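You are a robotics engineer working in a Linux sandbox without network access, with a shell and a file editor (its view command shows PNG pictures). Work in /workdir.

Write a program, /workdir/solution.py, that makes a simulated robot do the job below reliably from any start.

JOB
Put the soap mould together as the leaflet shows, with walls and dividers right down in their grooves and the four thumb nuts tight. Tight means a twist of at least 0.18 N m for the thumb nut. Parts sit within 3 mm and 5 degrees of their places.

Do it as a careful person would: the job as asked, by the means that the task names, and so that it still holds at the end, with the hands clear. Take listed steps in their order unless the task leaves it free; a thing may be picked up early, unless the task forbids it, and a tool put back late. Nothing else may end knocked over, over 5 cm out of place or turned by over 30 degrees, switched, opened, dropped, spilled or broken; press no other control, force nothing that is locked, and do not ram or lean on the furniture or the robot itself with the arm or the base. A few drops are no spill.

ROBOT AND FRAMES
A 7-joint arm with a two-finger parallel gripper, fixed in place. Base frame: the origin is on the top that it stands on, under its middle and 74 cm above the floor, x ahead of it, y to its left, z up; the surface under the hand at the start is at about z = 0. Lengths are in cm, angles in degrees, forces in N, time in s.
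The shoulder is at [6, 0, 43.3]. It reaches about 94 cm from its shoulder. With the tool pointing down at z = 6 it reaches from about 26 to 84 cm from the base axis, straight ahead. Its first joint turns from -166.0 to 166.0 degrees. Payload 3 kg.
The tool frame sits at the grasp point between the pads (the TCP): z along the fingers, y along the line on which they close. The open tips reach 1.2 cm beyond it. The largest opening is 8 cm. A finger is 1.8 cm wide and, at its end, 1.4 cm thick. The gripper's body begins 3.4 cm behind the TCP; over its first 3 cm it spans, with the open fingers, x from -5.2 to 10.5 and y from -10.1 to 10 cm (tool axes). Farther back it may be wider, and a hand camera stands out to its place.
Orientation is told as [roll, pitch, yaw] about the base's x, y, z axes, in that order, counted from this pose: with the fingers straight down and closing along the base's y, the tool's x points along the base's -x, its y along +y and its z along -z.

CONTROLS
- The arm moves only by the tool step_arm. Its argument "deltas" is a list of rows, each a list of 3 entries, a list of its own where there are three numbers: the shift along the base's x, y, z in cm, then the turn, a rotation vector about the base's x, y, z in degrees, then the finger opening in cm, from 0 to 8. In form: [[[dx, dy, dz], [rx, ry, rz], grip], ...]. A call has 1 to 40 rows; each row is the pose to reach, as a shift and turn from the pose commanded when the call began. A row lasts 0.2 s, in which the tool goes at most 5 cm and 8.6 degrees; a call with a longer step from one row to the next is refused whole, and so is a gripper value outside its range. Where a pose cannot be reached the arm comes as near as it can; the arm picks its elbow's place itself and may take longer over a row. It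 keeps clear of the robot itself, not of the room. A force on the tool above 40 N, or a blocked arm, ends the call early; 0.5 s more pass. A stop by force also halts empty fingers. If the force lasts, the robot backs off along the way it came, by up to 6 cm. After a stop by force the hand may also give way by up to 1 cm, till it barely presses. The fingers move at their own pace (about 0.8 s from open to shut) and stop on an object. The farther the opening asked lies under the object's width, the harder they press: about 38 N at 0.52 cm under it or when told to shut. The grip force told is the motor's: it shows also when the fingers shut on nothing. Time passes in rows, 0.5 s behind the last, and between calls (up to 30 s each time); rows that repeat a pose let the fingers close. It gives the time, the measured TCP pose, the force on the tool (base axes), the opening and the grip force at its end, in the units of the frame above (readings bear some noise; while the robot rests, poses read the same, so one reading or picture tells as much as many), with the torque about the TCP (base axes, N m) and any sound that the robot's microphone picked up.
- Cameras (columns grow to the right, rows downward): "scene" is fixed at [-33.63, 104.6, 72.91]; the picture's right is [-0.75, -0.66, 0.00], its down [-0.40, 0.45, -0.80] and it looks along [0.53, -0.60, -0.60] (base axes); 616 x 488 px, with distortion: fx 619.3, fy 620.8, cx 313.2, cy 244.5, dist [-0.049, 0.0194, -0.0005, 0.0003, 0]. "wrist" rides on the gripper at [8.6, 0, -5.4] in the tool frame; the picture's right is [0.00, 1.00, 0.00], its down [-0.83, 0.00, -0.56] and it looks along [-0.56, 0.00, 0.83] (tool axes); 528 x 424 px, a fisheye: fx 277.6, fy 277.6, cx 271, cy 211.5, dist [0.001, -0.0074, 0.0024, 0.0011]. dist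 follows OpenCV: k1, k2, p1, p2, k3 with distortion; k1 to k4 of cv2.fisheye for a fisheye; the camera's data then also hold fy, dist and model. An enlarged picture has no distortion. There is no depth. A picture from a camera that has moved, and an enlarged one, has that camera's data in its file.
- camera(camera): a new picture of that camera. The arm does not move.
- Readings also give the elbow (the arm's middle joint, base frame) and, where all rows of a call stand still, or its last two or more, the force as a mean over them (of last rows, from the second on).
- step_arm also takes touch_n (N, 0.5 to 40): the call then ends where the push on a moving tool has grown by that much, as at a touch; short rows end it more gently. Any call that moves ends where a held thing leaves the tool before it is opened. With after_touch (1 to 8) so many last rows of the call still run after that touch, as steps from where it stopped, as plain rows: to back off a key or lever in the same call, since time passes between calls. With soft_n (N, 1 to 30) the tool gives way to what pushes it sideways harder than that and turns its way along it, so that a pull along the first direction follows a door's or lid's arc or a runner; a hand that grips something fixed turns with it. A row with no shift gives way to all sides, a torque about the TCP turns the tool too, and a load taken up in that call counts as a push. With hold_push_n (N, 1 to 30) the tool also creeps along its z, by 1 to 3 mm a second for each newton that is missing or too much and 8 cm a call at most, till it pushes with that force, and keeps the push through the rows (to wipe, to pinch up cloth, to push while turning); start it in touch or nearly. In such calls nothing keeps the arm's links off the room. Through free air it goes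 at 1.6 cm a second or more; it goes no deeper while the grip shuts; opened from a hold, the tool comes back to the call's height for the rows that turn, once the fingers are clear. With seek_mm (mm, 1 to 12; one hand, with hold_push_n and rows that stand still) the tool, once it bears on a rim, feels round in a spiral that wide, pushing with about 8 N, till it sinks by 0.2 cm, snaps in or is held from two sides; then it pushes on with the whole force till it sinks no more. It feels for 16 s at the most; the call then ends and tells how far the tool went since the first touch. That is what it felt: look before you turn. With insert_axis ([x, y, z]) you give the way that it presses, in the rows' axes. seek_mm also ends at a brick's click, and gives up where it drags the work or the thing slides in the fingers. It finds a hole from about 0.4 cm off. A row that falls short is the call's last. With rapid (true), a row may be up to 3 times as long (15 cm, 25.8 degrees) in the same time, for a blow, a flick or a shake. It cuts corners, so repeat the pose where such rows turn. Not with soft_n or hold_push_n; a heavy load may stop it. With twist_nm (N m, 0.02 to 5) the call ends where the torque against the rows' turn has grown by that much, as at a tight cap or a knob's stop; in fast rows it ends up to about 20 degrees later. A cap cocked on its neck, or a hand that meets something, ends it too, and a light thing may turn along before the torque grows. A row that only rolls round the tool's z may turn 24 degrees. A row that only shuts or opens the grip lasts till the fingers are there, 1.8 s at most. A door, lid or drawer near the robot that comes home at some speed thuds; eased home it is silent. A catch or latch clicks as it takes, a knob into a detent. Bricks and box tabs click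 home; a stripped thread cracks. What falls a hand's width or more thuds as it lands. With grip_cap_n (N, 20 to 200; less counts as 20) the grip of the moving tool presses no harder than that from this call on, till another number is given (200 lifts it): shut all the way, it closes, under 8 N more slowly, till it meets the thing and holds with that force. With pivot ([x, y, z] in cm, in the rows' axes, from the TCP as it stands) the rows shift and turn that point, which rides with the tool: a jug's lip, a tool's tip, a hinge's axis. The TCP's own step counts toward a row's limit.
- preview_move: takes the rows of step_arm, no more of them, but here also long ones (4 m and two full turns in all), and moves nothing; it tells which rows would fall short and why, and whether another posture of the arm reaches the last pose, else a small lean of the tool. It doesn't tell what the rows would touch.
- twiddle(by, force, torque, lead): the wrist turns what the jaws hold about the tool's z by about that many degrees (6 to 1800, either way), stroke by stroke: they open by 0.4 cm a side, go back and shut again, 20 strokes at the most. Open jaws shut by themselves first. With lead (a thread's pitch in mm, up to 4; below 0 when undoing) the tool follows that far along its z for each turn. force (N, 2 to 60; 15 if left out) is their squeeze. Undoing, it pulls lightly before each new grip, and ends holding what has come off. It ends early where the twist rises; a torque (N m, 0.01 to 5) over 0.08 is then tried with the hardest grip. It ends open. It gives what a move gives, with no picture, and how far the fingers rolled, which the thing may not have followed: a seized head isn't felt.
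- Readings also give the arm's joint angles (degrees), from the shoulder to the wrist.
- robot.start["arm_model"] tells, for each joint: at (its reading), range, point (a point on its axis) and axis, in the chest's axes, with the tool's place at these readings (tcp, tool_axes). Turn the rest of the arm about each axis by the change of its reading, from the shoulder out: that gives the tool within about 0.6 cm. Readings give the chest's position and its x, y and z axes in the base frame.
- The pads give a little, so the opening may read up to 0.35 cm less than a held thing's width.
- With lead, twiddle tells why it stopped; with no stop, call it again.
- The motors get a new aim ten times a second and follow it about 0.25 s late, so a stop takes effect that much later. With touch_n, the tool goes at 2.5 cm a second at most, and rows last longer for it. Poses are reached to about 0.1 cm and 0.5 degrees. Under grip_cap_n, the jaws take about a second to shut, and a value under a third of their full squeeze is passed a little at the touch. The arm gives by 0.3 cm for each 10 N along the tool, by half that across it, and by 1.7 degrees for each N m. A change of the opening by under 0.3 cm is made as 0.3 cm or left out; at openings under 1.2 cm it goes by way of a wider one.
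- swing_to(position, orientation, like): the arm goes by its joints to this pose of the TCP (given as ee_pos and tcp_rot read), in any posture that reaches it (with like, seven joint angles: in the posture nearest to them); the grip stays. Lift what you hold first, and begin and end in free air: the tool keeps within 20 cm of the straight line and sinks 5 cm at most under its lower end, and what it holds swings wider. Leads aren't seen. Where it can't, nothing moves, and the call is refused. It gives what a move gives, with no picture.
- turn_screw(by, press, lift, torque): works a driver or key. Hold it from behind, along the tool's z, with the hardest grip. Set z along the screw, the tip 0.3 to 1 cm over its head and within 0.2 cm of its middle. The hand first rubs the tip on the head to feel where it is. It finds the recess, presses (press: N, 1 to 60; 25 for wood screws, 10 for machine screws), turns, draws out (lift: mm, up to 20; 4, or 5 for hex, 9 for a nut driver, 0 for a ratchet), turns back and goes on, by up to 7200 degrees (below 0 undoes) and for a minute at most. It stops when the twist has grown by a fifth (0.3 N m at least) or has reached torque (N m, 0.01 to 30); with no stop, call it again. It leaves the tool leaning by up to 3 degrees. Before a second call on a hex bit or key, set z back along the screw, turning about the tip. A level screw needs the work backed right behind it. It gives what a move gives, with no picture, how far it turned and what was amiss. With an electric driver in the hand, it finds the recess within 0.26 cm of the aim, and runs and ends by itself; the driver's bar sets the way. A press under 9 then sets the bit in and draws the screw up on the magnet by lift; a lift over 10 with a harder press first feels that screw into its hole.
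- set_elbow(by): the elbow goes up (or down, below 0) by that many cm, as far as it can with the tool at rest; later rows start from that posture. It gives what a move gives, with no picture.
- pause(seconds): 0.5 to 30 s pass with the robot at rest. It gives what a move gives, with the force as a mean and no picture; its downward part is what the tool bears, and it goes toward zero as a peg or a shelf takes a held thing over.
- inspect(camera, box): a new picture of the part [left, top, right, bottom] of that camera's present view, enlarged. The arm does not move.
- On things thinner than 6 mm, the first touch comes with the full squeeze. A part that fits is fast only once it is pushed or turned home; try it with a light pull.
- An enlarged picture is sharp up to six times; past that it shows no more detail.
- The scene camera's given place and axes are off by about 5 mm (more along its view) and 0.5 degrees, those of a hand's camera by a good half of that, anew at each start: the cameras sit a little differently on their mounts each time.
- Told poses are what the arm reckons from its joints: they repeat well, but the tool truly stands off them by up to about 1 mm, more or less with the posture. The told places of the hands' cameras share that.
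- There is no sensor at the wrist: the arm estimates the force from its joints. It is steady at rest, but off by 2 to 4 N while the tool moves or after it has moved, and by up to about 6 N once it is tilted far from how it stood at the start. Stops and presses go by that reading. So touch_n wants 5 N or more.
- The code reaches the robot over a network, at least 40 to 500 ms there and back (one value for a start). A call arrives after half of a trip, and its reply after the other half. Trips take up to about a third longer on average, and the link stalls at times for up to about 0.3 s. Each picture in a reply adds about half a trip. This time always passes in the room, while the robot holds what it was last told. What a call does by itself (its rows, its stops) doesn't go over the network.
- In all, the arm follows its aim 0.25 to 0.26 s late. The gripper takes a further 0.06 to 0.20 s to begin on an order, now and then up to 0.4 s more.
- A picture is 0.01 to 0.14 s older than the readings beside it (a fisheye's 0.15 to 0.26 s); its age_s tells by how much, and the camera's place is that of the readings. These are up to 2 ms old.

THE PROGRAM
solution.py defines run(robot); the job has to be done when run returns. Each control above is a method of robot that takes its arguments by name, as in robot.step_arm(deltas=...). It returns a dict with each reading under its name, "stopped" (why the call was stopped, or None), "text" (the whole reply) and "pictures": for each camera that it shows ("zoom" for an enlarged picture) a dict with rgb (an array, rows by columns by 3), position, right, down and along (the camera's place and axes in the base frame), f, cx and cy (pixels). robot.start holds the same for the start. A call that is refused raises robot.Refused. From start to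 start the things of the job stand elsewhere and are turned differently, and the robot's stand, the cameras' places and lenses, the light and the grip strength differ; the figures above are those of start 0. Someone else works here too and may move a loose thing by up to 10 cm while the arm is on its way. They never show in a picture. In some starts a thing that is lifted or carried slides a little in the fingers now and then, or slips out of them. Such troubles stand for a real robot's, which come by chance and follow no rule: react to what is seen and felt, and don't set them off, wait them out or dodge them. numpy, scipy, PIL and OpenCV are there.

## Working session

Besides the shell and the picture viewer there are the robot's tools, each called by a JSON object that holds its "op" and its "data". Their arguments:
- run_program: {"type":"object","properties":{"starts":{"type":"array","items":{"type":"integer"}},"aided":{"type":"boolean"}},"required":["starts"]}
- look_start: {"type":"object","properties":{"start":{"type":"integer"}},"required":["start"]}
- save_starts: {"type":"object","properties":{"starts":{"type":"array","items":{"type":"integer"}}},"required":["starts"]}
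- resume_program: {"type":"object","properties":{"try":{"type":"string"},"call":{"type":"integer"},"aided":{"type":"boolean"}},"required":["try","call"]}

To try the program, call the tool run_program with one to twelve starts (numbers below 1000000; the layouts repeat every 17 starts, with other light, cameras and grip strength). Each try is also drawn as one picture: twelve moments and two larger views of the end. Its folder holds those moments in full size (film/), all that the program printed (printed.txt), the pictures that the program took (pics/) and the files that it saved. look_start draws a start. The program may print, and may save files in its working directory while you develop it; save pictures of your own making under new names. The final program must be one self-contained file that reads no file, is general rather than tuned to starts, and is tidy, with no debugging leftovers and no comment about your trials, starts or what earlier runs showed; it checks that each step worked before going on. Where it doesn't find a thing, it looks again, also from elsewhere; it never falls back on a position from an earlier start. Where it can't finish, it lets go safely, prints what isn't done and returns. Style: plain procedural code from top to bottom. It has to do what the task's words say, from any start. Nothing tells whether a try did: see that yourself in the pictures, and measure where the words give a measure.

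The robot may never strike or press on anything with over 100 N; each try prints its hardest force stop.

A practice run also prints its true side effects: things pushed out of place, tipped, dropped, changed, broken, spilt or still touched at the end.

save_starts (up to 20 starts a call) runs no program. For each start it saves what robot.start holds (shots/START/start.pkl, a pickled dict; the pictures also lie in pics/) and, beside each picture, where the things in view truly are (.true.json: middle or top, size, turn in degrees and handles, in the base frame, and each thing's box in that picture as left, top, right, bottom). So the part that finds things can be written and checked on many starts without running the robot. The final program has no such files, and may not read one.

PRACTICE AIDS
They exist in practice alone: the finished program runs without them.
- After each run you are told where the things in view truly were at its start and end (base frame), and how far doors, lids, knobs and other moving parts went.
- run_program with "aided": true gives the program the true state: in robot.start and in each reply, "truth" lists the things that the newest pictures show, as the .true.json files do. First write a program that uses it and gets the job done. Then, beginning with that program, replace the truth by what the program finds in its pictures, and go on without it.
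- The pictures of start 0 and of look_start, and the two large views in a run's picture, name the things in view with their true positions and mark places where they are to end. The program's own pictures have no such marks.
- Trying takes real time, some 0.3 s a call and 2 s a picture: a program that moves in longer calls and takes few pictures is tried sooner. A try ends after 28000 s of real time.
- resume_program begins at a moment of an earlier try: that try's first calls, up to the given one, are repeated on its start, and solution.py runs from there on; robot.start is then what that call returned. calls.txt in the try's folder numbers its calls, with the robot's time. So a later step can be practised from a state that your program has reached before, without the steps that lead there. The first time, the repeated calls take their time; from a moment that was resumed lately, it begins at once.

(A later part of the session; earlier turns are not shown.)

{"op": "run_program", "data": {"starts": [0,1,2,3,4,6,8,9,11,13,14,16], "aided": true}}

```text
start 0: the program ran to its end; ended at 648 s after 354 calls; force stops 0; side effects: none; picture: runs/032_start0/film.png
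truly, at the start (base frame, cm): side wall middle [33.5, 60.0, 3.5], turned -180.0 degrees; end wall middle [34.5, 66.0, 3.5], turned -180.0 degrees; clamp bar middle [29.3, 78.0, 1.8], turned -69.0 degrees; side wall middle [33.5, 22.0, 3.5], turned 0.0 degrees; end wall middle [34.5, 16.0, 3.5], turned 0.0 degrees; clamp bar middle [39.0, -2.8, 1.4], turned 19.0 degrees; long divider middle [34.5, 71.5, 3.4], turned 0.0 degrees; short divider middle [34.5, 10.5, 3.4], turned 0.0 degrees; thumb nut middle [12.9, 56.8, 1.2], turned -50.0 degrees; thumb nut middle [9.7, 42.3, 1.2], turned -34.0 degrees; thumb nut middle [10.3, 35.1, 1.2], turned -129.0 degrees; thumb nut middle [9.7, 30.0, 1.2], turned -67.0 degrees; soap mould leaflet middle [59.2, 39.8, 13.3], turned -90.0 degrees; mould base middle [34.5, 41.0, 5.4], turned -90.0 degrees; mould work board middle [31.5, 41.0, 1.2], turned -90.0 degrees
truly, at the end (base frame, cm): side wall middle [27.7, 41.0, 5.5], turned -90.0 degrees; end wall middle [34.6, 50.6, 5.5], turned 180.0 degrees; clamp bar middle [29.3, 78.0, 1.8], turned -69.0 degrees; side wall middle [41.3, 41.0, 5.5], turned 90.0 degrees; end wall middle [34.5, 31.4, 5.5], turned 0.0 degrees; clamp bar middle [38.8, -2.9, 1.4], turned 20.0 degrees; long divider middle [34.6, 41.0, 5.4], turned 90.0 degrees; short divider middle [37.0, 8.6, 2.1], turned -34.0 degrees; thumb nut middle [12.9, 56.8, 1.2], turned -50.0 degrees; thumb nut middle [9.7, 42.3, 1.2], turned -34.0 degrees; thumb nut middle [10.3, 35.1, 1.2], turned -129.0 degrees; thumb nut middle [9.7, 30.0, 1.2], turned -67.0 degrees; mould base middle [34.5, 41.0, 5.4], turned -90.0 degrees; mould work board middle [31.5, 41.0, 1.2], turned -90.0 degrees; soap mould leaflet middle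 [59.2, 39.8, 13.3], turned -90.0 degrees
Trying again: dropped.
Trying again: dropped.
Trying again: there is no room to put the short divider down.
Trying again: there is no room to put the short divider down.
Trying again: there is no room to put the short divider down.
Trying again: there is no room to put the short divider down.
Trying again: there is no room to put the short divider down.
Trying again: there is no room to put the short divider down.
Trying again: there is no room to put the short divider down.
Trying again: there is no room to put the short divider down.
Trying again: there is no room to put the short divider down.
Trying again: there is no room to put the short divider down.
Trying again: there is no room to put the short divider down.
Trying again: there is no room to put the short divider down.
Trying again: there is no room to put the short divider down.
Trying again: there is no room to put the short divider down.
Trying again: there is no room to put the short divider down.
Trying again: there is no room to put the short divider down.
Trying again: there is no room to put the short divider down.
Trying again: there is no room to put the short divider down.
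Trying again: there is no room to put the short divider down.
Trying again: there is no room to put the short divider down.
Trying again: there is no room to put the short divider down.
Trying again: there is no room to put the short divider down.
Trying again: there is no room to put the short divider down.
Not finished: a short divider could not be fitted. Still to do: fit 1 x short divider, fit 2 x clamp bar, fit 4 x thumb nut, tighten the thumb nuts.

start 1: the program ran to its end; ended at 811 s after 431 calls; force stops 0; side effects: none; picture: runs/032_start1/film.png
truly, at the start (base frame, cm): side wall middle [33.5, 50.0, 3.5], turned 180.0 degrees; end wall middle [34.5, 56.0, 3.5], turned 180.0 degrees; clamp bar middle [37.1, 69.4, 1.8], turned 69.0 degrees; side wall middle [33.5, 12.0, 3.5], turned 0.0 degrees; end wall middle [34.5, 6.0, 3.5], turned 0.0 degrees; clamp bar middle [27.5, -8.2, 1.8], turned -46.0 degrees; long divider middle [34.5, 61.5, 3.4], turned 0.0 degrees; short divider middle [34.5, 0.5, 3.4], turned 0.0 degrees; thumb nut middle [13.7, 46.7, 1.2], turned -172.0 degrees; thumb nut middle [10.7, 33.6, 1.2], turned 2.0 degrees; thumb nut middle [14.0, 28.1, 1.2], turned -1.0 degrees; thumb nut middle [9.9, 22.3, 1.2], turned -178.0 degrees; mould base middle [34.5, 31.0, 5.4], turned -90.0 degrees; mould work board middle [31.5, 31.0, 1.2], turned -90.0 degrees; soap mould leaflet middle [58.5, 31.0, 13.3], turned -90.0 degrees
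truly, at the end (base frame, cm): side wall middle [27.7, 31.1, 5.5], turned -90.0 degrees; end wall middle [34.6, 40.6, 5.5], turned 180.0 degrees; clamp bar middle [37.1, 69.4, 1.8], turned 69.0 degrees; side wall middle [41.3, 31.0, 5.5], turned 90.0 degrees; end wall middle [34.6, 21.4, 5.5], turned 0.0 degrees; clamp bar middle [27.5, -8.2, 1.8], turned -46.0 degrees; long divider middle [34.5, 31.0, 5.4], turned -90.0 degrees; short divider middle [34.5, 31.0, 5.4], turned -1.0 degrees; thumb nut middle [13.7, 46.7, 1.2], turned -172.0 degrees; thumb nut middle [10.7, 33.6, 1.2], turned 2.0 degrees; thumb nut middle [14.0, 28.1, 1.2], turned -1.0 degrees; thumb nut middle [9.9, 22.3, 1.2], turned -178.0 degrees; mould base middle [34.5, 31.0, 5.4], turned -90.0 degrees; mould work board middle [31.5, 31.0, 1.2], turned -90.0 degrees; soap mould leaflet middle [58.5, 31.0, 13.3], turned -90.0 degrees
Trying again: the side wall has slipped out of the fingers.
Trying again: dropped.
Trying again: dropped.
Trying again: the short divider has slipped out of the fingers.
Trying again: the fingers did not get the short divider.
dividers in

start 2: the program ran to its end; ended at 1502 s after 683 calls; force stops 0; side effects: none; picture: runs/032_start2/film.png
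truly, at the start (base frame, cm): side wall middle [33.5, 60.0, 3.5], turned -180.0 degrees; end wall middle [34.5, 66.0, 3.5], turned -180.0 degrees; clamp bar middle [29.0, 76.2, 1.8], turned -95.0 degrees; side wall middle [33.5, 22.0, 3.5], turned 0.0 degrees; end wall middle [34.5, 16.0, 3.5], turned 0.0 degrees; clamp bar middle [37.7, -4.5, 0.6], turned -93.0 degrees; long divider middle [34.5, 71.5, 3.4], turned 0.0 degrees; short divider middle [34.5, 10.5, 3.4], turned 0.0 degrees; thumb nut middle [16.9, 48.4, 2.4], turned 0.0 degrees; thumb nut middle [11.6, 46.7, 1.2], turned -133.0 degrees; thumb nut middle [13.8, 39.8, 1.2], turned 68.0 degrees; thumb nut middle [11.1, 27.4, 1.2], turned 51.0 degrees; mould base middle [34.5, 41.0, 5.4], turned -90.0 degrees; mould work board middle [31.5, 41.0, 1.2], turned -90.0 degrees; soap mould leaflet middle [59.2, 44.0, 13.3], turned -89.0 degrees
truly, at the end (base frame, cm): side wall middle [27.7, 41.0, 5.5], turned -90.0 degrees; end wall middle [34.6, 50.7, 5.5], turned -179.0 degrees; clamp bar middle [29.0, 76.2, 1.8], turned -95.0 degrees; side wall middle [41.3, 41.1, 5.5], turned 90.0 degrees; end wall middle [34.6, 31.4, 5.5], turned 0.0 degrees; clamp bar middle [37.7, -4.5, 0.6], turned -93.0 degrees; long divider middle [34.6, 41.0, 5.4], turned -90.0 degrees; short divider middle [35.8, 15.1, 2.9], turned 0.0 degrees; thumb nut middle [16.9, 48.4, 2.4], turned 0.0 degrees; thumb nut middle [11.6, 46.7, 1.2], turned -133.0 degrees; thumb nut middle [13.8, 39.8, 1.2], turned 68.0 degrees; thumb nut middle [11.1, 27.4, 1.2], turned 51.0 degrees; mould base middle [34.5, 41.0, 5.4], turned -90.0 degrees; mould work board middle [31.5, 41.0, 1.2], turned -90.0 degrees; soap mould leaflet middle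 [59.2, 44.0, 13.3], turned -89.0 degrees
Trying again: dropped.
Trying again: the long divider has slipped out of the fingers.
Trying again: the fingers did not get the long divider.
Trying again: dropped.
cap

start 3: the program ran to its end; ended at 712 s after 403 calls; force stops 0; side effects: none; picture: runs/032_start3/film.png
truly, at the start (base frame, cm): side wall middle [33.5, 55.0, 3.5], turned -180.0 degrees; end wall middle [34.5, 61.0, 3.5], turned -180.0 degrees; clamp bar middle [31.7, 76.5, 1.7], turned -71.0 degrees; side wall middle [33.5, 17.0, 3.5], turned 0.0 degrees; end wall middle [34.5, 11.0, 3.5], turned 0.0 degrees; clamp bar middle [39.8, -1.4, 1.8], turned -91.0 degrees; long divider middle [34.5, 66.5, 3.4], turned 0.0 degrees; short divider middle [34.5, 5.5, 3.4], turned 0.0 degrees; thumb nut middle [19.0, 43.7, 2.4], turned -21.0 degrees; thumb nut middle [19.0, 39.5, 2.4], turned -90.0 degrees; thumb nut middle [18.1, 34.0, 2.4], turned 160.0 degrees; thumb nut middle [11.4, 32.2, 1.2], turned -139.0 degrees; mould base middle [34.5, 36.0, 5.4], turned -90.0 degrees; mould work board middle [31.5, 36.0, 1.2], turned -90.0 degrees; soap mould leaflet middle [58.5, 36.0, 13.3], turned -90.0 degrees
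truly, at the end (base frame, cm): side wall middle [27.7, 36.1, 5.5], turned -90.0 degrees; end wall middle [34.5, 45.7, 5.5], turned 180.0 degrees; clamp bar middle [31.8, 76.5, 1.7], turned -71.0 degrees; side wall middle [41.4, 36.1, 5.5], turned 90.0 degrees; end wall middle [34.5, 26.5, 5.5], turned 0.0 degrees; clamp bar middle [39.8, -1.4, 1.8], turned -91.0 degrees; long divider middle [34.6, 36.1, 5.4], turned 90.0 degrees; short divider middle [34.6, 36.1, 5.4], turned -180.0 degrees; thumb nut middle [19.0, 43.7, 2.4], turned -21.0 degrees; thumb nut middle [19.0, 39.5, 2.4], turned -90.0 degrees; thumb nut middle [18.1, 34.0, 2.4], turned 160.0 degrees; thumb nut middle [11.4, 32.2, 1.2], turned -139.0 degrees; mould base middle [34.5, 36.0, 5.4], turned -90.0 degrees; mould work board middle [31.5, 36.0, 1.2], turned -90.0 degrees; soap mould leaflet middle [58.5, 36.0, 13.3], turned -90.0 degrees
Trying again: dropped.
Trying again: the fingers did not get the long divider.
Trying again: dropped.
dividers in

start 4: the program ran to its end; ended at 1047 s after 545 calls; force stops 0; side effects: none; picture: runs/032_start4/film.png
truly, at the start (base frame, cm): side wall middle [33.5, 55.0, 3.5], turned -180.0 degrees; end wall middle [34.5, 61.0, 3.5], turned -180.0 degrees; clamp bar middle [32.9, 75.4, 1.8], turned -115.0 degrees; side wall middle [33.5, 17.0, 3.5], turned 0.0 degrees; end wall middle [34.5, 11.0, 3.5], turned 0.0 degrees; clamp bar middle [34.4, -5.2, 1.3], turned -90.0 degrees; long divider middle [34.5, 66.5, 3.4], turned 0.0 degrees; short divider middle [34.5, 5.5, 3.4], turned 0.0 degrees; thumb nut middle [12.7, 48.1, 1.2], turned 57.0 degrees; thumb nut middle [21.8, 42.0, 2.4], turned -63.0 degrees; thumb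 nut middle [12.0, 34.0, 1.2], turned -110.0 degrees; thumb nut middle [19.0, 25.5, 2.4], turned -90.0 degrees; soap mould leaflet middle [58.7, 36.8, 13.3], turned -90.0 degrees; mould base middle [34.5, 36.0, 5.4], turned -90.0 degrees; mould work board middle [31.5, 36.0, 1.2], turned -90.0 degrees
truly, at the end (base frame, cm): side wall middle [27.7, 36.1, 5.5], turned -90.0 degrees; end wall middle [34.6, 45.7, 5.5], turned 180.0 degrees; clamp bar middle [32.9, 75.4, 1.8], turned -115.0 degrees; side wall middle [41.4, 36.1, 5.5], turned 90.0 degrees; end wall middle [34.5, 26.5, 5.5], turned 0.0 degrees; clamp bar middle [34.4, -5.3, 1.2], turned -90.0 degrees; long divider middle [34.5, 36.1, 5.4], turned 90.0 degrees; short divider middle [34.5, 36.1, 5.4], turned 0.0 degrees; thumb nut middle [12.7, 48.1, 1.2], turned 57.0 degrees; thumb nut middle [21.8, 42.0, 2.4], turned -63.0 degrees; thumb nut middle [12.0, 34.0, 1.2], turned -110.0 degrees; thumb nut middle [19.0, 25.5, 2.4], turned -90.0 degrees; mould base middle [34.5, 36.0, 5.4], turned -90.0 degrees; mould work board middle [31.5, 36.0, 1.2], turned -90.0 degrees; soap mould leaflet middle [58.7, 36.8, 13.3], turned -90.0 degrees
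Trying again: dropped.
Trying again: dropped.
dividers in

start 6: the program ran to its end; ended at 1052 s after 529 calls; force stops 2, the hardest at 40 N; side effects: none; picture: runs/032_start6/film.png
truly, at the start (base frame, cm): side wall middle [20.0, 33.5, 3.5], turned -90.0 degrees; end wall middle [14.0, 34.5, 3.5], turned -90.0 degrees; clamp bar middle [0.2, 40.2, 1.8], turned 28.0 degrees; side wall middle [58.0, 33.5, 3.5], turned 90.0 degrees; end wall middle [64.0, 34.5, 3.5], turned 90.0 degrees; clamp bar middle [82.0, 33.1, 1.5], turned -65.0 degrees; long divider middle [8.5, 34.5, 3.4], turned 90.0 degrees; short divider middle [69.5, 34.5, 3.4], turned 90.0 degrees; thumb nut middle [31.8, 10.4, 1.2], turned -114.0 degrees; thumb nut middle [34.8, 16.1, 2.4], turned -14.0 degrees; thumb nut middle [42.4, 15.2, 2.4], turned 111.0 degrees; thumb nut middle [46.9, 13.2, 1.3], turned 1.0 degrees; soap mould leaflet middle [39.0, 58.5, 13.3], turned 0.0 degrees; mould base middle [39.0, 34.5, 5.4], turned 0.0 degrees; mould work board middle [39.0, 31.5, 1.2], turned 0.0 degrees
truly, at the end (base frame, cm): side wall middle [39.0, 27.7, 5.5], turned 0.0 degrees; end wall middle [29.3, 34.5, 5.5], turned -90.0 degrees; clamp bar middle [0.2, 40.2, 1.8], turned 28.0 degrees; side wall middle [38.9, 41.4, 5.5], turned 180.0 degrees; end wall middle [48.6, 34.6, 5.5], turned 90.0 degrees; clamp bar middle [82.1, 33.1, 1.5], turned -65.0 degrees; long divider middle [39.0, 34.5, 5.4], turned 0.0 degrees; short divider middle [38.9, 34.5, 5.4], turned 90.0 degrees; thumb nut middle [31.8, 10.4, 1.2], turned -114.0 degrees; thumb nut middle [34.8, 16.1, 2.4], turned -14.0 degrees; thumb nut middle [42.4, 15.2, 2.4], turned 111.0 degrees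; thumb nut middle [46.9, 13.2, 1.3], turned 1.0 degrees; mould base middle [39.0, 34.5, 5.4], turned 0.0 degrees; mould work board middle [39.0, 31.5, 1.2], turned 0.0 degrees; soap mould leaflet middle [39.0, 58.5, 13.3], turned 0.0 degrees
Trying again: dropped.
Trying again: the fingers did not get the long divider.
Trying again: the fingers did not get the long divider.
Trying again: dropped.
dividers in

start 8: the program ran to its end; ended at 960 s after 465 calls; force stops 0; side effects: none; picture: runs/032_start8/film.png
truly, at the start (base frame, cm): side wall middle [33.5, 55.0, 3.5], turned 180.0 degrees; end wall middle [34.5, 61.0, 3.5], turned 180.0 degrees; clamp bar middle [39.0, 76.9, 1.7], turned -4.0 degrees; side wall middle [33.5, 17.0, 3.5], turned 0.0 degrees; end wall middle [34.5, 11.0, 3.5], turned 0.0 degrees; clamp bar middle [31.7, -9.8, 0.6], turned -111.0 degrees; long divider middle [34.5, 66.5, 3.4], turned 0.0 degrees; short divider middle [34.5, 5.5, 3.4], turned 0.0 degrees; thumb nut middle [21.7, 43.5, 2.4], turned -134.0 degrees; thumb nut middle [13.2, 37.3, 1.2], turned 27.0 degrees; thumb nut middle [9.0, 30.2, 1.2], turned 142.0 degrees; thumb nut middle [14.0, 25.6, 1.2], turned 157.0 degrees; mould work board middle [31.5, 36.0, 1.2], turned -90.0 degrees; mould base middle [34.5, 36.0, 5.4], turned -90.0 degrees
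truly, at the end (base frame, cm): side wall middle [27.8, 36.0, 5.5], turned -90.0 degrees; end wall middle [34.7, 45.6, 5.5], turned -180.0 degrees; clamp bar middle [39.0, 77.0, 1.7], turned -4.0 degrees; side wall middle [41.4, 36.0, 5.5], turned 90.0 degrees; end wall middle [34.6, 26.4, 5.5], turned 0.0 degrees; clamp bar middle [31.7, -9.8, 0.6], turned -111.0 degrees; long divider middle [37.7, 56.7, 1.4], turned 4.0 degrees; short divider middle [34.5, 5.5, 3.4], turned 0.0 degrees; thumb nut middle [21.7, 43.5, 2.4], turned -134.0 degrees; thumb nut middle [13.2, 37.3, 1.2], turned 27.0 degrees; thumb nut middle [9.0, 30.2, 1.2], turned 142.0 degrees; thumb nut middle [14.0, 25.6, 1.2], turned 157.0 degrees; mould base middle [34.6, 36.0, 5.4], turned -90.0 degrees; mould work board middle [31.5, 36.0, 1.2], turned -90.0 degrees; soap mould leaflet middle [59.0, 37.4, 13.3], turned -90.0 degrees
Trying again: the end wall has slipped out of the fingers.
Trying again: dropped.
Not finished: a long divider could not be fitted. Still to do: fit 1 x long divider, fit 1 x short divider, fit 2 x clamp bar, fit 4 x thumb nut, tighten the thumb nuts.

start 9: the program ran to its end; ended at 1152 s after 552 calls; force stops 1, the hardest at 40 N; side effects: none; picture: runs/032_start9/film.png
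truly, at the start (base frame, cm): side wall middle [33.5, 60.0, 3.5], turned -180.0 degrees; end wall middle [34.5, 66.0, 3.5], turned -180.0 degrees; clamp bar middle [36.5, 77.5, 1.8], turned -90.0 degrees; side wall middle [33.5, 22.0, 3.5], turned 0.0 degrees; end wall middle [34.5, 16.0, 3.5], turned 0.0 degrees; clamp bar middle [36.1, -5.0, 1.3], turned -6.0 degrees; long divider middle [34.5, 71.5, 3.4], turned 0.0 degrees; short divider middle [34.5, 10.5, 3.4], turned 0.0 degrees; thumb nut middle [18.2, 46.9, 2.4], turned -20.0 degrees; thumb nut middle [13.7, 42.5, 1.2], turned 5.0 degrees; thumb nut middle [14.1, 32.6, 1.2], turned 54.0 degrees; thumb nut middle [19.0, 30.5, 2.4], turned -90.0 degrees; soap mould leaflet middle [59.2, 42.9, 13.3], turned -89.0 degrees; mould base middle [34.5, 41.0, 5.4], turned -90.0 degrees; mould work board middle [31.5, 41.0, 1.2], turned -90.0 degrees
truly, at the end (base frame, cm): side wall middle [27.8, 40.9, 5.5], turned -90.0 degrees; end wall middle [34.7, 50.5, 5.5], turned 180.0 degrees; clamp bar middle [36.5, 77.5, 1.8], turned -90.0 degrees; side wall middle [41.4, 40.9, 5.5], turned 90.0 degrees; end wall middle [34.7, 31.3, 5.5], turned 0.0 degrees; clamp bar middle [36.1, -5.0, 1.3], turned -6.0 degrees; long divider middle [34.7, 40.8, 5.4], turned -90.0 degrees; short divider middle [12.8, 54.2, 0.2], turned -90.0 degrees; thumb nut middle [18.2, 46.9, 2.4], turned -20.0 degrees; thumb nut middle [13.7, 42.5, 1.2], turned 5.0 degrees; thumb nut middle [14.1, 32.6, 1.2], turned 54.0 degrees; thumb nut middle [19.0, 30.5, 2.4], turned -90.0 degrees; mould base middle [34.6, 41.0, 5.4], turned -90.0 degrees; mould work board middle [31.5, 41.0, 1.2], turned -90.0 degrees; soap mould leaflet middle [59.2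, 42.9, 13.3], turned -89.0 degrees
Trying again: dropped.
Trying again: dropped.
Not finished: a short divider could not be fitted. Still to do: fit 1 x short divider, fit 2 x clamp bar, fit 4 x thumb nut, tighten the thumb nuts.

start 11: the program ran to its end; ended at 1059 s after 577 calls; force stops 2, the hardest at 40 N; side effects: none; picture: runs/032_start11/film.png
truly, at the start (base frame, cm): side wall middle [33.5, 55.0, 3.5], turned -180.0 degrees; end wall middle [34.5, 61.0, 3.5], turned -180.0 degrees; clamp bar middle [28.0, 76.2, 1.8], turned -134.0 degrees; side wall middle [33.5, 17.0, 3.5], turned 0.0 degrees; end wall middle [34.5, 11.0, 3.5], turned 0.0 degrees; clamp bar middle [37.3, -9.3, 1.3], turned -35.0 degrees; long divider middle [34.5, 66.5, 3.4], turned 0.0 degrees; short divider middle [34.5, 5.5, 3.4], turned 0.0 degrees; thumb nut middle [16.1, 53.2, 2.4], turned 93.0 degrees; thumb nut middle [17.2, 40.1, 2.4], turned -33.0 degrees; thumb nut middle [12.1, 27.9, 1.2], turned 139.0 degrees; thumb nut middle [19.0, 25.5, 2.4], turned -90.0 degrees
truly, at the end (base frame, cm): side wall middle [27.8, 36.0, 5.5], turned -90.0 degrees; end wall middle [34.6, 45.5, 5.5], turned 180.0 degrees; clamp bar middle [28.2, 75.5, 1.8], turned -134.0 degrees; side wall middle [41.4, 35.9, 5.5], turned 90.0 degrees; end wall middle [34.6, 26.3, 5.5], turned 0.0 degrees; clamp bar middle [37.3, -9.3, 1.3], turned -35.0 degrees; long divider middle [34.6, 35.9, 5.4], turned 90.0 degrees; short divider middle [32.7, 15.2, 1.4], turned 0.0 degrees; thumb nut middle [16.2, 53.2, 2.4], turned 93.0 degrees; thumb nut middle [17.2, 40.1, 2.4], turned -33.0 degrees; thumb nut middle [12.1, 27.9, 1.2], turned 139.0 degrees; thumb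 nut middle [19.0, 25.5, 2.4], turned -90.0 degrees; mould base middle [34.5, 36.0, 5.4], turned -90.0 degrees; mould work board middle [31.5, 36.0, 1.2], turned -90.0 degrees; soap mould leaflet middle [59.0, 33.8, 13.3], turned -91.0 degrees
Trying again: dropped.
Trying again: the fingers did not get the long divider.
Trying again: the fingers did not get the long divider.
Trying again: dropped.
Not finished: a short divider could not be fitted. Still to do: fit 1 x short divider, fit 2 x clamp bar, fit 4 x thumb nut, tighten the thumb nuts.

start 13: the program ran to its end; ended at 866 s after 426 calls; force stops 0; side effects: none; picture: runs/032_start13/film.png
truly, at the start (base frame, cm): side wall middle [33.5, 55.0, 3.5], turned -180.0 degrees; end wall middle [34.5, 61.0, 3.5], turned -180.0 degrees; clamp bar middle [37.0, 76.8, 1.6], turned 109.0 degrees; side wall middle [33.5, 17.0, 3.5], turned 0.0 degrees; end wall middle [34.5, 11.0, 3.5], turned 0.0 degrees; clamp bar middle [35.2, -6.4, 1.5], turned 10.0 degrees; long divider middle [34.5, 66.5, 3.4], turned 0.0 degrees; short divider middle [34.5, 5.5, 3.4], turned 0.0 degrees; thumb nut middle [17.9, 44.0, 2.4], turned -117.0 degrees; thumb nut middle [19.0, 39.5, 2.4], turned -90.0 degrees; thumb nut middle [13.8, 33.9, 1.2], turned -38.0 degrees; thumb nut middle [15.7, 26.8, 2.4], turned -150.0 degrees; mould base middle [34.5, 36.0, 5.4], turned -90.0 degrees; mould work board middle [31.5, 36.0, 1.2], turned -90.0 degrees; soap mould leaflet middle [58.5, 36.0, 13.3], turned -90.0 degrees
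truly, at the end (base frame, cm): side wall middle [28.0, 36.1, 5.5], turned -90.0 degrees; end wall middle [34.8, 45.7, 5.5], turned -180.0 degrees; clamp bar middle [37.1, 76.9, 1.6], turned 109.0 degrees; side wall middle [41.6, 36.1, 5.5], turned 90.0 degrees; end wall middle [34.8, 26.5, 5.5], turned 0.0 degrees; clamp bar middle [35.4, -6.4, 1.5], turned 9.0 degrees; long divider middle [34.8, 36.1, 5.4], turned 90.0 degrees; short divider middle [34.8, 36.1, 5.4], turned 0.0 degrees; thumb nut middle [18.0, 44.0, 2.4], turned -117.0 degrees; thumb nut middle [19.2, 39.5, 2.4], turned -90.0 degrees; thumb nut middle [13.8, 33.9, 1.2], turned -39.0 degrees; thumb nut middle [15.9, 26.8, 2.4], turned -149.0 degrees; mould base middle [34.7, 36.0, 5.4], turned -90.0 degrees; mould work board middle [31.7, 36.0, 1.2], turned -90.0 degrees; soap mould leaflet middle [58.5, 36.0, 13.3], turned -90.0 degrees
Trying again: dropped.
Trying again: dropped.
dividers in

start 14: the program ran to its end; ended at 677 s after 355 calls; force stops 0; side effects: none; picture: runs/032_start14/film.png
truly, at the start (base frame, cm): side wall middle [33.5, 55.0, 3.5], turned -180.0 degrees; end wall middle [34.5, 61.0, 3.5], turned -180.0 degrees; clamp bar middle [34.3, 75.8, 1.8], turned -46.0 degrees; side wall middle [33.5, 17.0, 3.5], turned 0.0 degrees; end wall middle [34.5, 11.0, 3.5], turned 0.0 degrees; clamp bar middle [34.3, -3.8, 1.8], turned 44.0 degrees; long divider middle [34.5, 66.5, 3.4], turned 0.0 degrees; short divider middle [34.5, 5.5, 3.4], turned 0.0 degrees; thumb nut middle [9.4, 52.6, 1.2], turned -61.0 degrees; thumb nut middle [14.0, 39.3, 1.2], turned 145.0 degrees; thumb nut middle [13.9, 29.9, 1.2], turned -170.0 degrees; thumb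 nut middle [17.1, 23.2, 2.4], turned -59.0 degrees; soap mould leaflet middle [58.5, 36.0, 13.3], turned -90.0 degrees; mould base middle [34.5, 36.0, 5.4], turned -90.0 degrees; mould work board middle [31.5, 36.0, 1.2], turned -90.0 degrees
truly, at the end (base frame, cm): side wall middle [27.7, 36.0, 5.5], turned -90.0 degrees; end wall middle [34.6, 45.6, 5.5], turned 180.0 degrees; clamp bar middle [34.3, 75.8, 1.8], turned -46.0 degrees; side wall middle [41.4, 36.0, 5.5], turned 90.0 degrees; end wall middle [34.6, 26.4, 5.5], turned 0.0 degrees; clamp bar middle [34.3, -3.8, 1.8], turned 44.0 degrees; long divider middle [34.6, 36.0, 5.4], turned -90.0 degrees; short divider middle [34.6, 36.0, 5.4], turned 180.0 degrees; thumb nut middle [9.4, 52.6, 1.2], turned -61.0 degrees; thumb nut middle [14.0, 39.3, 1.2], turned 145.0 degrees; thumb nut middle [13.9, 29.9, 1.2], turned -170.0 degrees; thumb nut middle [17.1, 23.2, 2.4], turned -59.0 degrees; mould base middle [34.5, 36.0, 5.4], turned -90.0 degrees; mould work board middle [31.5, 36.0, 1.2], turned -90.0 degrees; soap mould leaflet middle [58.5, 36.0, 13.3], turned -90.0 degrees
Trying again: dropped.
Trying again: dropped.
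Trying again: the fingers met something on the way to the short divider.
dividers in

start 16: the program ran to its end; ended at 952 s after 440 calls; force stops 0; side effects: none; picture: runs/032_start16/film.png
truly, at the start (base frame, cm): side wall middle [33.5, 60.0, 3.5], turned -180.0 degrees; end wall middle [34.5, 66.0, 3.5], turned -180.0 degrees; clamp bar middle [27.6, 79.5, 1.8], turned -92.0 degrees; side wall middle [33.5, 22.0, 3.5], turned 0.0 degrees; end wall middle [34.5, 16.0, 3.5], turned 0.0 degrees; clamp bar middle [32.0, 1.6, 1.8], turned 60.0 degrees; long divider middle [34.5, 71.5, 3.4], turned 0.0 degrees; short divider middle [34.5, 10.5, 3.4], turned 0.0 degrees; thumb nut middle [11.6, 53.2, 1.2], turned 92.0 degrees; thumb nut middle [11.6, 47.7, 1.2], turned -103.0 degrees; thumb nut middle [9.0, 33.8, 1.2], turned 97.0 degrees; thumb nut middle [11.6, 26.8, 1.2], turned 164.0 degrees; mould base middle [34.5, 41.0, 5.4], turned -90.0 degrees; mould work board middle [31.5, 41.0, 1.2], turned -90.0 degrees; soap mould leaflet middle [58.7, 39.8, 13.3], turned -90.0 degrees
truly, at the end (base frame, cm): side wall middle [27.7, 41.1, 5.5], turned -90.0 degrees; end wall middle [34.4, 50.7, 5.5], turned -180.0 degrees; clamp bar middle [27.6, 79.5, 1.8], turned -92.0 degrees; side wall middle [41.3, 41.1, 5.5], turned 90.0 degrees; end wall middle [34.6, 31.5, 5.5], turned 0.0 degrees; clamp bar middle [32.0, 1.6, 1.8], turned 60.0 degrees; long divider middle [34.1, 69.6, 2.2], turned 0.0 degrees; short divider middle [34.5, 10.5, 3.4], turned 0.0 degrees; thumb nut middle [11.6, 53.2, 1.2], turned 92.0 degrees; thumb nut middle [11.6, 47.7, 1.2], turned -103.0 degrees; thumb nut middle [9.0, 33.8, 1.2], turned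 97.0 degrees; thumb nut middle [11.6, 26.8, 1.2], turned 164.0 degrees; mould base middle [34.5, 41.0, 5.4], turned -90.0 degrees; mould work board middle [31.5, 41.0, 1.2], turned -90.0 degrees; soap mould leaflet middle [58.7, 39.8, 13.3], turned -90.0 degrees
Trying again: dropped.
Not finished: a long divider could not be fitted. Still to do: fit 1 x long divider, fit 1 x short divider, fit 2 x clamp bar, fit 4 x thumb nut, tighten the thumb nuts.
```

```bash
cd /workdir; ls; wc -l src/*.py; cat dev/final.py | head -80
```

```text
__pycache__
dev
mk.sh
pics
rs.sh
runs
shots
solution.py
src
start0
  143 src/10_head.py
  238 src/20_arm.py
  122 src/30_cam.py
  241 src/40_see.py
  427 src/50_find.py
  455 src/60_handle.py
  299 src/70_job.py
 1925 total
import glob,ast,re,collections
src=''.join(open(f).read() for f in sorted(glob.glob('/workdir/src/*.py')))
out=''.join(l for l in src.splitlines(True) if not l.lstrip().startswith('trace(')).rstrip('\n')+'\n'
tree=ast.parse(out); open('/workdir/solution.py','w').write(out)
assert 'trace' not in out and 'fmt' not in out
print(len(out.splitlines()),'lines; long:',[i+1 for i,l in enumerate(out.splitlines()) if len(l)>120])
loads=collections.Counter(n.id for n in ast.walk(tree) if isinstance(n,ast.Name) and isinstance(n.ctx,ast.Load))
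tops=[n.name for n in tree.body if isinstance(n,(ast.FunctionDef,ast.ClassDef))]+[m.id for n in tree.body if isinstance(n,ast.Assign) for m in ast.walk(n) if isinstance(m,ast.Name) and isinstance(m.ctx,ast.Store)]+[a.asname or a.name for n in tree.body if isinstance(n,(ast.Import,ast.ImportFrom)) for a in n.names]
print('unused top:',[t for t in tops if not loads[t]])
import builtins
for f in tree.body:
    if isinstance(f,ast.FunctionDef):
        st={n.id for n in ast.walk(f) if isinstance(n,ast.Name) and isinstance(n.ctx,ast.Store)}|{n.arg for n in ast.walk(f) if isinstance(n,ast.arg)}|{n.name for n in ast.walk(f) if isinstance(n,(ast.FunctionDef,ast.ExceptHandler)) and n is not f and n.name}
        ld={n.id for n in ast.walk(f) if isinstance(n,ast.Name) and isinstance(n.ctx,ast.Load)}
        if st-ld-{'_'}: print('unused in',f.name,st-ld-{'_'})
        if ld-st-set(tops)-set(dir(builtins)): print('UNDEFINED in',f.name,ld-st-set(tops)-set(dir(builtins)))
print('blank runs',len(re.findall(r'\n\n\n\n',out)),[m for m in re.findall(r'[^\n]\n\n?(?:def |# ----)[^\n]*',out) if 'def ' in m and not m.startswith('-')][:5])
```

```bash
cd /workdir; python3 dev/final.py; cat src/10_head.py src/20_arm.py
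```

```text
1905 lines; long: []
unused top: ['run']
blank runs 0 ['s\n\ndef turn(vector):', 'e\n\ndef forward(joints):', 'g\n\ndef measured():', 's\n\ndef camera_view(picture):', 's\n\ndef prism_edges(corners, top, bottom, gap, closed=True):']
"""Puts the soap mould together: side walls, end walls, dividers, clamp bars, thumb nuts.

Lengths are in cm and angles in degrees. A pose is a 4 x 4 matrix. A part's own frame sits in the
middle of its top face, with x along its length, y toward its grooves and z up.
"""
import itertools
from types import SimpleNamespace as Record

import cv2
import numpy as np
from scipy import ndimage
from scipy.optimize import differential_evolution, least_squares, linprog
from scipy.spatial.transform import Rotation

# The kit. Notches are (place along the length, width, depth) and holes (place, radius). A part is
# held so far off its middle and so deep under its top; it starts to engage so high over its seat.
BASE = Record(name="base", size=(26.6, 17.2, 0.2), stuff="white", notches=[], holes=[])
SIDE = Record(name="side wall", count=2, size=(26.0, 2.0, 4.5), stuff="wood", offset=1.0, depth=1.6, entry=6.4,
              notches=[(-9.6, 1.3, 0.6), (0.0, 0.5, 0.6), (9.6, 1.3, 0.6)], holes=[(-11.2, 0.375), (11.2, 0.375)])
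END = Record(name="end wall", count=2, size=(12.7, 1.2, 4.5), stuff="wood", offset=0.0, depth=1.6, entry=4.5,
             notches=[(0.0, 0.5, 0.4)], holes=[])
LONG = Record(name="long divider", count=1, size=(18.7, 0.4, 4.4), stuff="blue", offset=1.0, depth=1.6, entry=4.5,
              notches=[(0.0, 0.5, 0.4)], holes=[])
SHORT = Record(name="short divider", count=1, size=(12.7, 0.4, 4.4), stuff="blue", offset=-1.7, depth=1.6, entry=4.5,
               notches=[], holes=[])
BAR = Record(name="clamp bar", count=2, size=(17.0, 3.4, 1.2), stuff="red", offset=0.0, depth=-0.12, entry=1.9,
             notches=[], holes=[(-6.8, 0.4), (6.8, 0.4)])
NUT = Record(name="thumb nut", count=4, size=(2.6, 2.6, 2.4), stuff="black", entry=0.7, notches=[], holes=[])
KIT, DIVIDERS = [SIDE, END, LONG, SHORT, BAR, NUT], [LONG, SHORT]

# A wall or divider that has fallen over counts as a flat part of its own, a divider's slot toward y.
FALLEN = {kind.name: Record(name=kind.name, count=kind.count, size=(kind.size[0], kind.size[2], kind.size[1]),
                            stuff=kind.stuff, offset=0.0, depth=min(-0.12, kind.size[1] - 0.9), holes=[],
                            notches=[(0.0, 0.5, 2.2)] if kind in DIVIDERS else []) for kind in KIT[:4]}
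TOP_OUTWARD, BESIDE = {LONG.name: (0,), SHORT.name: (180,)}, 4.5

# The studs, the nuts and their twist in N m, and the board under the base with its racks.
STUD_U, STUD_V, STUD_HEIGHT, STUD_RADIUS = 11.2, 6.8, 6.4, 0.3
KNOB_RADIUS, KNOB_HEIGHT, COLLAR_RADIUS, THREAD_LEAD = 1.27, 1.25, 0.85, 1.0
TWIST, LEAST_TWIST, LEAST_ROLL = 0.25, 0.21, 1300.0
BOARD_TOP, BASE_TOP = 1.2, 3.2
BOARD = ((-40.0, -19.5, -BASE_TOP), (40.0, 13.5, BOARD_TOP - BASE_TOP))
RACK_PLACES = {END.name: 4.5, LONG.name: 7.0, SHORT.name: 4.5}
ON_FLAT = (0.3, 0.3, 0.003, 0.01, 0.01, 1.5)

# Colour weights that are higher on a stuff than round it, and their least sum for each unit of brightness.
LIKENESS = {"white": np.array([0, 0, 1.0]), "wood": np.array([0, 1.0, -1.0]), "blue": np.array([-1.0, 0, 1.0]),
            "red": np.array([1.0, -1.7, 0]), "black": np.array([-1.0, 0, 0])}
LEAST = {"white": 0.75, "wood": 0.15, "blue": 0.15, "red": -0.05}

# The robot: its hand as boxes in the tool frame, its camera's mount and the stand under it.
TIP = 1.2
HAND_BOXES = [((-2.1, -10.1, -10.0), (2.1, 10.1, -3.4)), ((-5.2, -1.7, -8.2), (-3.0, 1.7, -4.6)),
              ((-4.5, -4.5, -17.0), (4.5, 4.5, -10.0))]
CAMERA_OUTLINE = [(7.6, -6.3), (8.6, -5.6), (9.6, -5.0), (10.9, -7.0), (9.0, -8.3), (6.0, -7.4), (4.0, -8.4)]
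LENS = np.array([8.6, 0.0, -5.43])
STAND = ((-20.5, -12.5, 6.8), (15.2, 21.3, 10.2))
SHOULDER = np.array([6.0, 0.0])
DOWN = np.diag([-1.0, 1.0, -1.0])
UP = np.array([0.0, 0.0, 1.0])

# Heights to travel and look round at, the seconds allowed for one part, and places to look at, given from the base.
TRAVEL_Z, LOOKOUT_Z = 15.5, 34.0
PATIENCE = 1000.0
SEARCH_PLACES = np.array([(u, v, -BASE_TOP) for u, v in (
    (35, -1), (10, -19), (-8, -19), (-35, -1), (-46, -6), (-22, -22), (0, -30), (22, -22), (46, -6),
    (24, 6), (0, 0), (-24, 6))])

# What is known of the robot and the work so far.
S = Record()


class Trouble(Exception):
    """A step did not work out."""


# ---------------------------------------------------------------- poses

def turn(vector):
    return cv2.Rodrigues(np.radians(np.array(vector, float)))[0]


def turn_vector(matrix):
    return Rotation.from_matrix(matrix).as_rotvec(degrees=True)


def pose(place=(0, 0, 0), axes=np.eye(3)):
    result = np.eye(4)
    result[:3, :3], result[:3, 3] = axes, place
    return result


def level(place, yaw=0.0):
    return pose(place, turn([0, 0, yaw]))


def hand_down(place, yaw):
    """The tool pointing down, its camera looking toward the given yaw."""
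    return pose(place, turn([0, 0, yaw]) @ DOWN)


def shifted(frame, shift):
    return pose(frame[:3, 3] + shift, frame[:3, :3])


def apply(frame, points):
    return np.asarray(points, float) @ frame[:3, :3].T + frame[:3, 3]


def inv(frame):
    return np.linalg.inv(frame)


def unit(vector):
    return vector / (np.linalg.norm(vector, axis=-1, keepdims=True) + 1e-12)


def heading(vector):
    return np.degrees(np.arctan2(vector[1], vector[0]))


def wrap(angle, low=-180.0):
    return (angle - low) % 360 + low


def tilt(frame):
    return np.degrees(np.arccos(np.clip(frame[2, 2], -1, 1)))


def level_way(yaw):
    return np.array([np.cos(np.radians(yaw)), np.sin(np.radians(yaw)), 0.0])


def nudged(frame, change):
    """A pose shifted along and turned about its own axes."""
    return frame @ pose(change[:3], turn(change[3:]))


def apart(a, b):
    """The level distance between two poses."""
    return np.linalg.norm(a[:2, 3] - b[:2, 3])


# ---------------------------------------------------------------- reach and clearance

def forward(joints):
    """The tool's pose, the Jacobian and the joints' places for given joint angles."""
    model, frame, axes, places = S.model, pose(S.chest), [], []
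    for axis, point, angle in zip(model["axis"], model["point"], np.asarray(joints) - model["at"]):
        axis = unit(np.array(axis))
        axes.append(frame[:3, :3] @ axis)
        places.append(apply(frame, point))
        rotation = turn(axis * angle)
        frame = frame @ pose(point - rotation @ point, rotation)
    tool = frame @ pose(model["tcp"], np.array(model["tool_axes"]).T)
    axes, places = np.array(axes), np.array(places)
    return tool, np.vstack([np.cross(axes, tool[:3, 3] - places).T, 30 * axes.T]), places


def posture(tool):
    """Joint angles with the elbow up that reach a pose, or None."""
    low, high = np.array(S.model["range"]).T + np.array([[2, 2, 144, 24, 2, 2, 8], [-2, -2, -144, -1, -2, -2, -8]])
    bearing = heading(tool[:2, 3] - SHOULDER)
    joints = np.array([bearing, 25, 0, 115, 0, 40, wrap(bearing + 90 - heading(tool[:, 1]), -225)])
    for count in range(45):
        now, jacobian, _ = forward(joints)
        error = np.r_[tool[:3, 3] - now[:3, 3], 30 * np.radians(turn_vector(tool[:3, :3] @ now[:3, :3].T))]
        if count > 12 and np.linalg.norm(error) < 0.03:
            return joints if low[6] < joints[6] < high[6] else None
        pull = -np.radians(joints) * [0, 0, 0.3, 0, 0.15, 0, 0] * (count < 25)
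        damping = np.eye(6) * (4 if count < 10 else 0.3)
        change = pull + jacobian.T @ np.linalg.solve(jacobian @ jacobian.T + damping, error - jacobian @ pull)
        joints = np.clip(joints + np.degrees(change) / max(1, abs(change).max() / 0.3), low, high)
    return None


def box(frame, low, high):
    """A box as the way into its frame and its half sizes."""
    low, high = np.array(low, float), np.array(high, float)
    return inv(frame @ pose((low + high) / 2)), (high - low) / 2


def part_box(kind, frame):
    length, width, height = kind.size
    return box(frame, (-length / 2, -width / 2, -height), (length / 2, width / 2, 0))


def box_points(low, high, gap):
    sides = [np.linspace(a, b, int(np.ceil((b - a) / gap)) + 1) for a, b in zip(low, high)]
    points = np.stack(np.meshgrid(*sides), -1).reshape(-1, 3)
    return points[(np.isclose(points, low) | np.isclose(points, high)).any(1)]


def part_points(kind):
    length, width, height = kind.size
    return box_points((-length / 2, -width / 2, -height), (length / 2, width / 2, 0), 0.8)


def finger_boxes(opening):
    half = opening / 2
    one = [((-0.9, half, -1.0), (0.9, half + 1.4, TIP)), ((-1.05, half + 0.8, -3.4), (1.05, half + 2.5, -1.0))]
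    return one + [((low[0], -high[1], low[2]), (high[0], -low[1], high[2])) for low, high in one]


def hand_points(opening):
    return np.vstack([S.body_points] + [box_points(low, high, 0.7) for low, high in finger_boxes(opening)])


def box_gaps(points, boxes):
    """Each point's distance to the nearest box; below zero inside."""
    result = np.full(len(points), 99.0)
    for into, half in boxes:
        out = abs(apply(into, points)) - half
        result = np.minimum(result, np.linalg.norm(np.maximum(out, 0), axis=1) + np.minimum(out.max(1), 0))
    return result


def gaps(points, boxes):
    """Each point's distance to the nearest box or the table."""
    return np.minimum(points[:, 2], box_gaps(points, boxes))


def part_boxes(parts, margin=0.0):
    return [(into, half + [margin, margin, 0]) for into, half in (part_box(part.kind, part.pose) for part in parts)]


def obstacles(skip=None):
    """Boxes round everything known, except for one part."""
    return S.fixtures + part_boxes([part for part in S.loose + S.fitted if part is not skip])


def clearance(tool, opening, skip=None):
    """The room round the fingers, or that round the hand less a margin if this is less."""
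    near = [(into, half) for into, half in obstacles(skip) if (abs(apply(into, tool[:3, 3])) < half + 20).all()]
    room = gaps(apply(tool, hand_points(opening)), near)
    room[:len(S.body_points)] -= 0.4
    return room.min()


def reachable(tool):
    """Whether the arm reaches a pose with its wrist clear of things."""
    wrist = apply(tool, [0, 0, -20.7]) - [*SHOULDER, S.chest[2]]
    joints = posture(tool) if np.linalg.norm(wrist) < 82 else None
    return joints is not None and gaps(forward(joints)[2][5:7], S.fixtures).min() > 6.5


# ---------------------------------------------------------------- moving

def measured():
    axes = Rotation.from_euler("xyz", S.reading["tcp_rot"], degrees=True).as_matrix() @ DOWN
    return pose(S.reading["ee_pos"], axes)


def check_load():
    """Keeps track of the part in the hand, and makes sure that the fingers still have it."""
    part = S.held
    if part is not None:
        part.pose = S.aim @ part.in_hand
        if "left the tool" in str(S.reading["stopped"]) or S.reading["gripper_width"] < 0.4 * part.kind.size[1]:
            S.held, S.dropped, S.way_out = None, part, []
            raise Trouble(f"the {part.kind.name} has slipped out of the fingers")


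def run_rows(poses, opening=None, **options):
    """Sends the tool through the poses; tells whether it got to the last one unhindered."""
    opening = S.opening if opening is None else opening
    start = S.aim
    rows = [[(row[:3, 3] - start[:3, 3]).tolist(), turn_vector(row[:3, :3] @ start[:3, :3].T).tolist(),
             float(opening)] for row in poses]
    try:
        S.reading = S.robot.step_arm(deltas=rows, **options)
    except S.robot.Refused as refusal:
        raise Trouble(f"a move was refused ({refusal})")
    S.opening, now = opening, measured()
    off = np.linalg.norm(now[:3, 3] - poses[-1][:3, 3])
    twist = np.linalg.norm(turn_vector(now[:3, :3] @ poses[-1][:3, :3].T))
    arrived = not S.reading["stopped"] and off < 0.7 and twist < 2.5 and "hold_push_n" not in options
    S.aim = poses[-1] if arrived else now
    check_load()
    return arrived


def line(start, end, stride=3.0, swing=7.0):
    shift, spin = end[:3, 3] - start[:3, 3], turn_vector(end[:3, :3] @ start[:3, :3].T)
    count = int(min(38, max(1, np.ceil(np.linalg.norm(shift) / stride), np.ceil(np.linalg.norm(spin) / swing))))
    return [pose(start[:3, 3] + shift * k / count, turn(spin * k / count) @ start[:3, :3])
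            for k in range(1, count + 1)]


def move(goal, opening=None, stride=3.0, **options):
    """A straight move; tells whether the tool arrived."""
    return run_rows(line(S.aim, goal, stride) + [goal], opening, **options)


def set_fingers(opening):
    run_rows([S.aim], opening)
    return S.reading["gripper_width"]


def overhead(tool):
    """The nearest pose in free air at travelling height with the same attitude, or None."""
    outward = unit(np.array([*(tool[:2, 3] - SHOULDER), 0]))
    sense = 1 if np.linalg.norm(tool[:2, 3] - SHOULDER) < 50 else -1
    for step in (0, 1.5, 3, 5, 7, 10, 14):
        top = shifted(tool, UP * max(0, TRAVEL_Z - tool[2, 3]) + sense * step * outward)
        if clearance(top, S.opening) > 1.0 and reachable(top):
            return top
    return None


def swung(goal, joints):
    """One move by the joints; tells whether the robot took it."""
    angles = Rotation.from_matrix(goal[:3, :3] @ DOWN).as_euler("xyz", degrees=True)
    try:
        S.reading = S.robot.swing_to(position=goal[:3, 3].tolist(), orientation=angles.tolist(),
                                     like=joints.tolist())
    except S.robot.Refused:
        trace("refused", S.aim, goal, joints.round(), S.reading["joint angles"])
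        return False
    arrived = not S.reading["stopped"] and np.linalg.norm(measured()[:3, 3] - goal[:3, 3]) < 1.0
    S.aim = goal if arrived else measured()
    check_load()
    if not arrived:
        raise Trouble(f"a move was stopped ({S.reading['stopped']})")
    return True


def clear_way(way, slack):
    """Whether the hand and its load have about as much room along a way as at its ends."""
    points, boxes = hand_points(S.opening), obstacles()
    if S.held is not None:
        points = np.vstack([points, apply(S.held.in_hand, part_points(S.held.kind))])
    room = [gaps(apply(tool, points), boxes).min() for tool in way]
    return min(room) > min(room[0], room[-1], 3.0) - slack


def swing(goal, splits=3):
    """A move by the joints, cut into shorter ones where it is refused or would bulge out into something."""
    joints, now = posture(goal), np.array(S.reading["joint angles"])
    if joints is None:
        raise Trouble("a place is out of reach")
    way = [forward(now + (joints - now) * share)[0] for share in np.linspace(0, 1, 13)]
    if clear_way(way, 0.6 if splits else 1.5) and swung(goal, joints):
        return
    halfway = (S.aim[:3, 3] + goal[:3, 3]) / 2
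    for place in (halfway + 2 * UP, way[6][:3, 3] + 4 * UP, way[6][:3, 3] + 10 * UP) if splits else ():
        middle = overhead(pose(place, way[6][:3, :3]))
        if middle is not None:
            swing(middle, splits - 1)
            swing(goal, splits - 1)
            return
    if not (clear_way(line(S.aim, goal), 0.6) and move(goal)):
        raise Trouble("the arm finds no free way")


def rise():
    """Takes the tool up to travelling height: the way it came down, or else straight up."""
    way, S.way_out = S.way_out or [shifted(S.aim, UP * np.clip(TRAVEL_Z - S.aim[2, 3], 0, 5))], []
    if S.aim[2, 3] < TRAVEL_Z - 0.1:
        for step in way:
            if step[2, 3] > S.aim[2, 3] + 0.1 and not move(step, stride=1.5):
                break
    if S.aim[2, 3] < TRAVEL_Z - 0.1:
        top = overhead(S.aim)
        if not move(shifted(S.aim, UP * (TRAVEL_Z - S.aim[2, 3])) if top is None else top) and S.aim[2, 3] < 13:
            raise Trouble("the way up is blocked")


def travel(goal):
    """Goes over everything to a pose in free air."""
    rise()
    if not (apart(S.aim, goal) < 6 and posture_change(goal) < 20 and move(goal)):
        swing(goal)


def posture_change(goal):
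    """The largest change of a joint angle that a pose takes."""
    joints = posture(goal)
    return 999.0 if joints is None else abs(joints - S.reading["joint angles"]).max()
```

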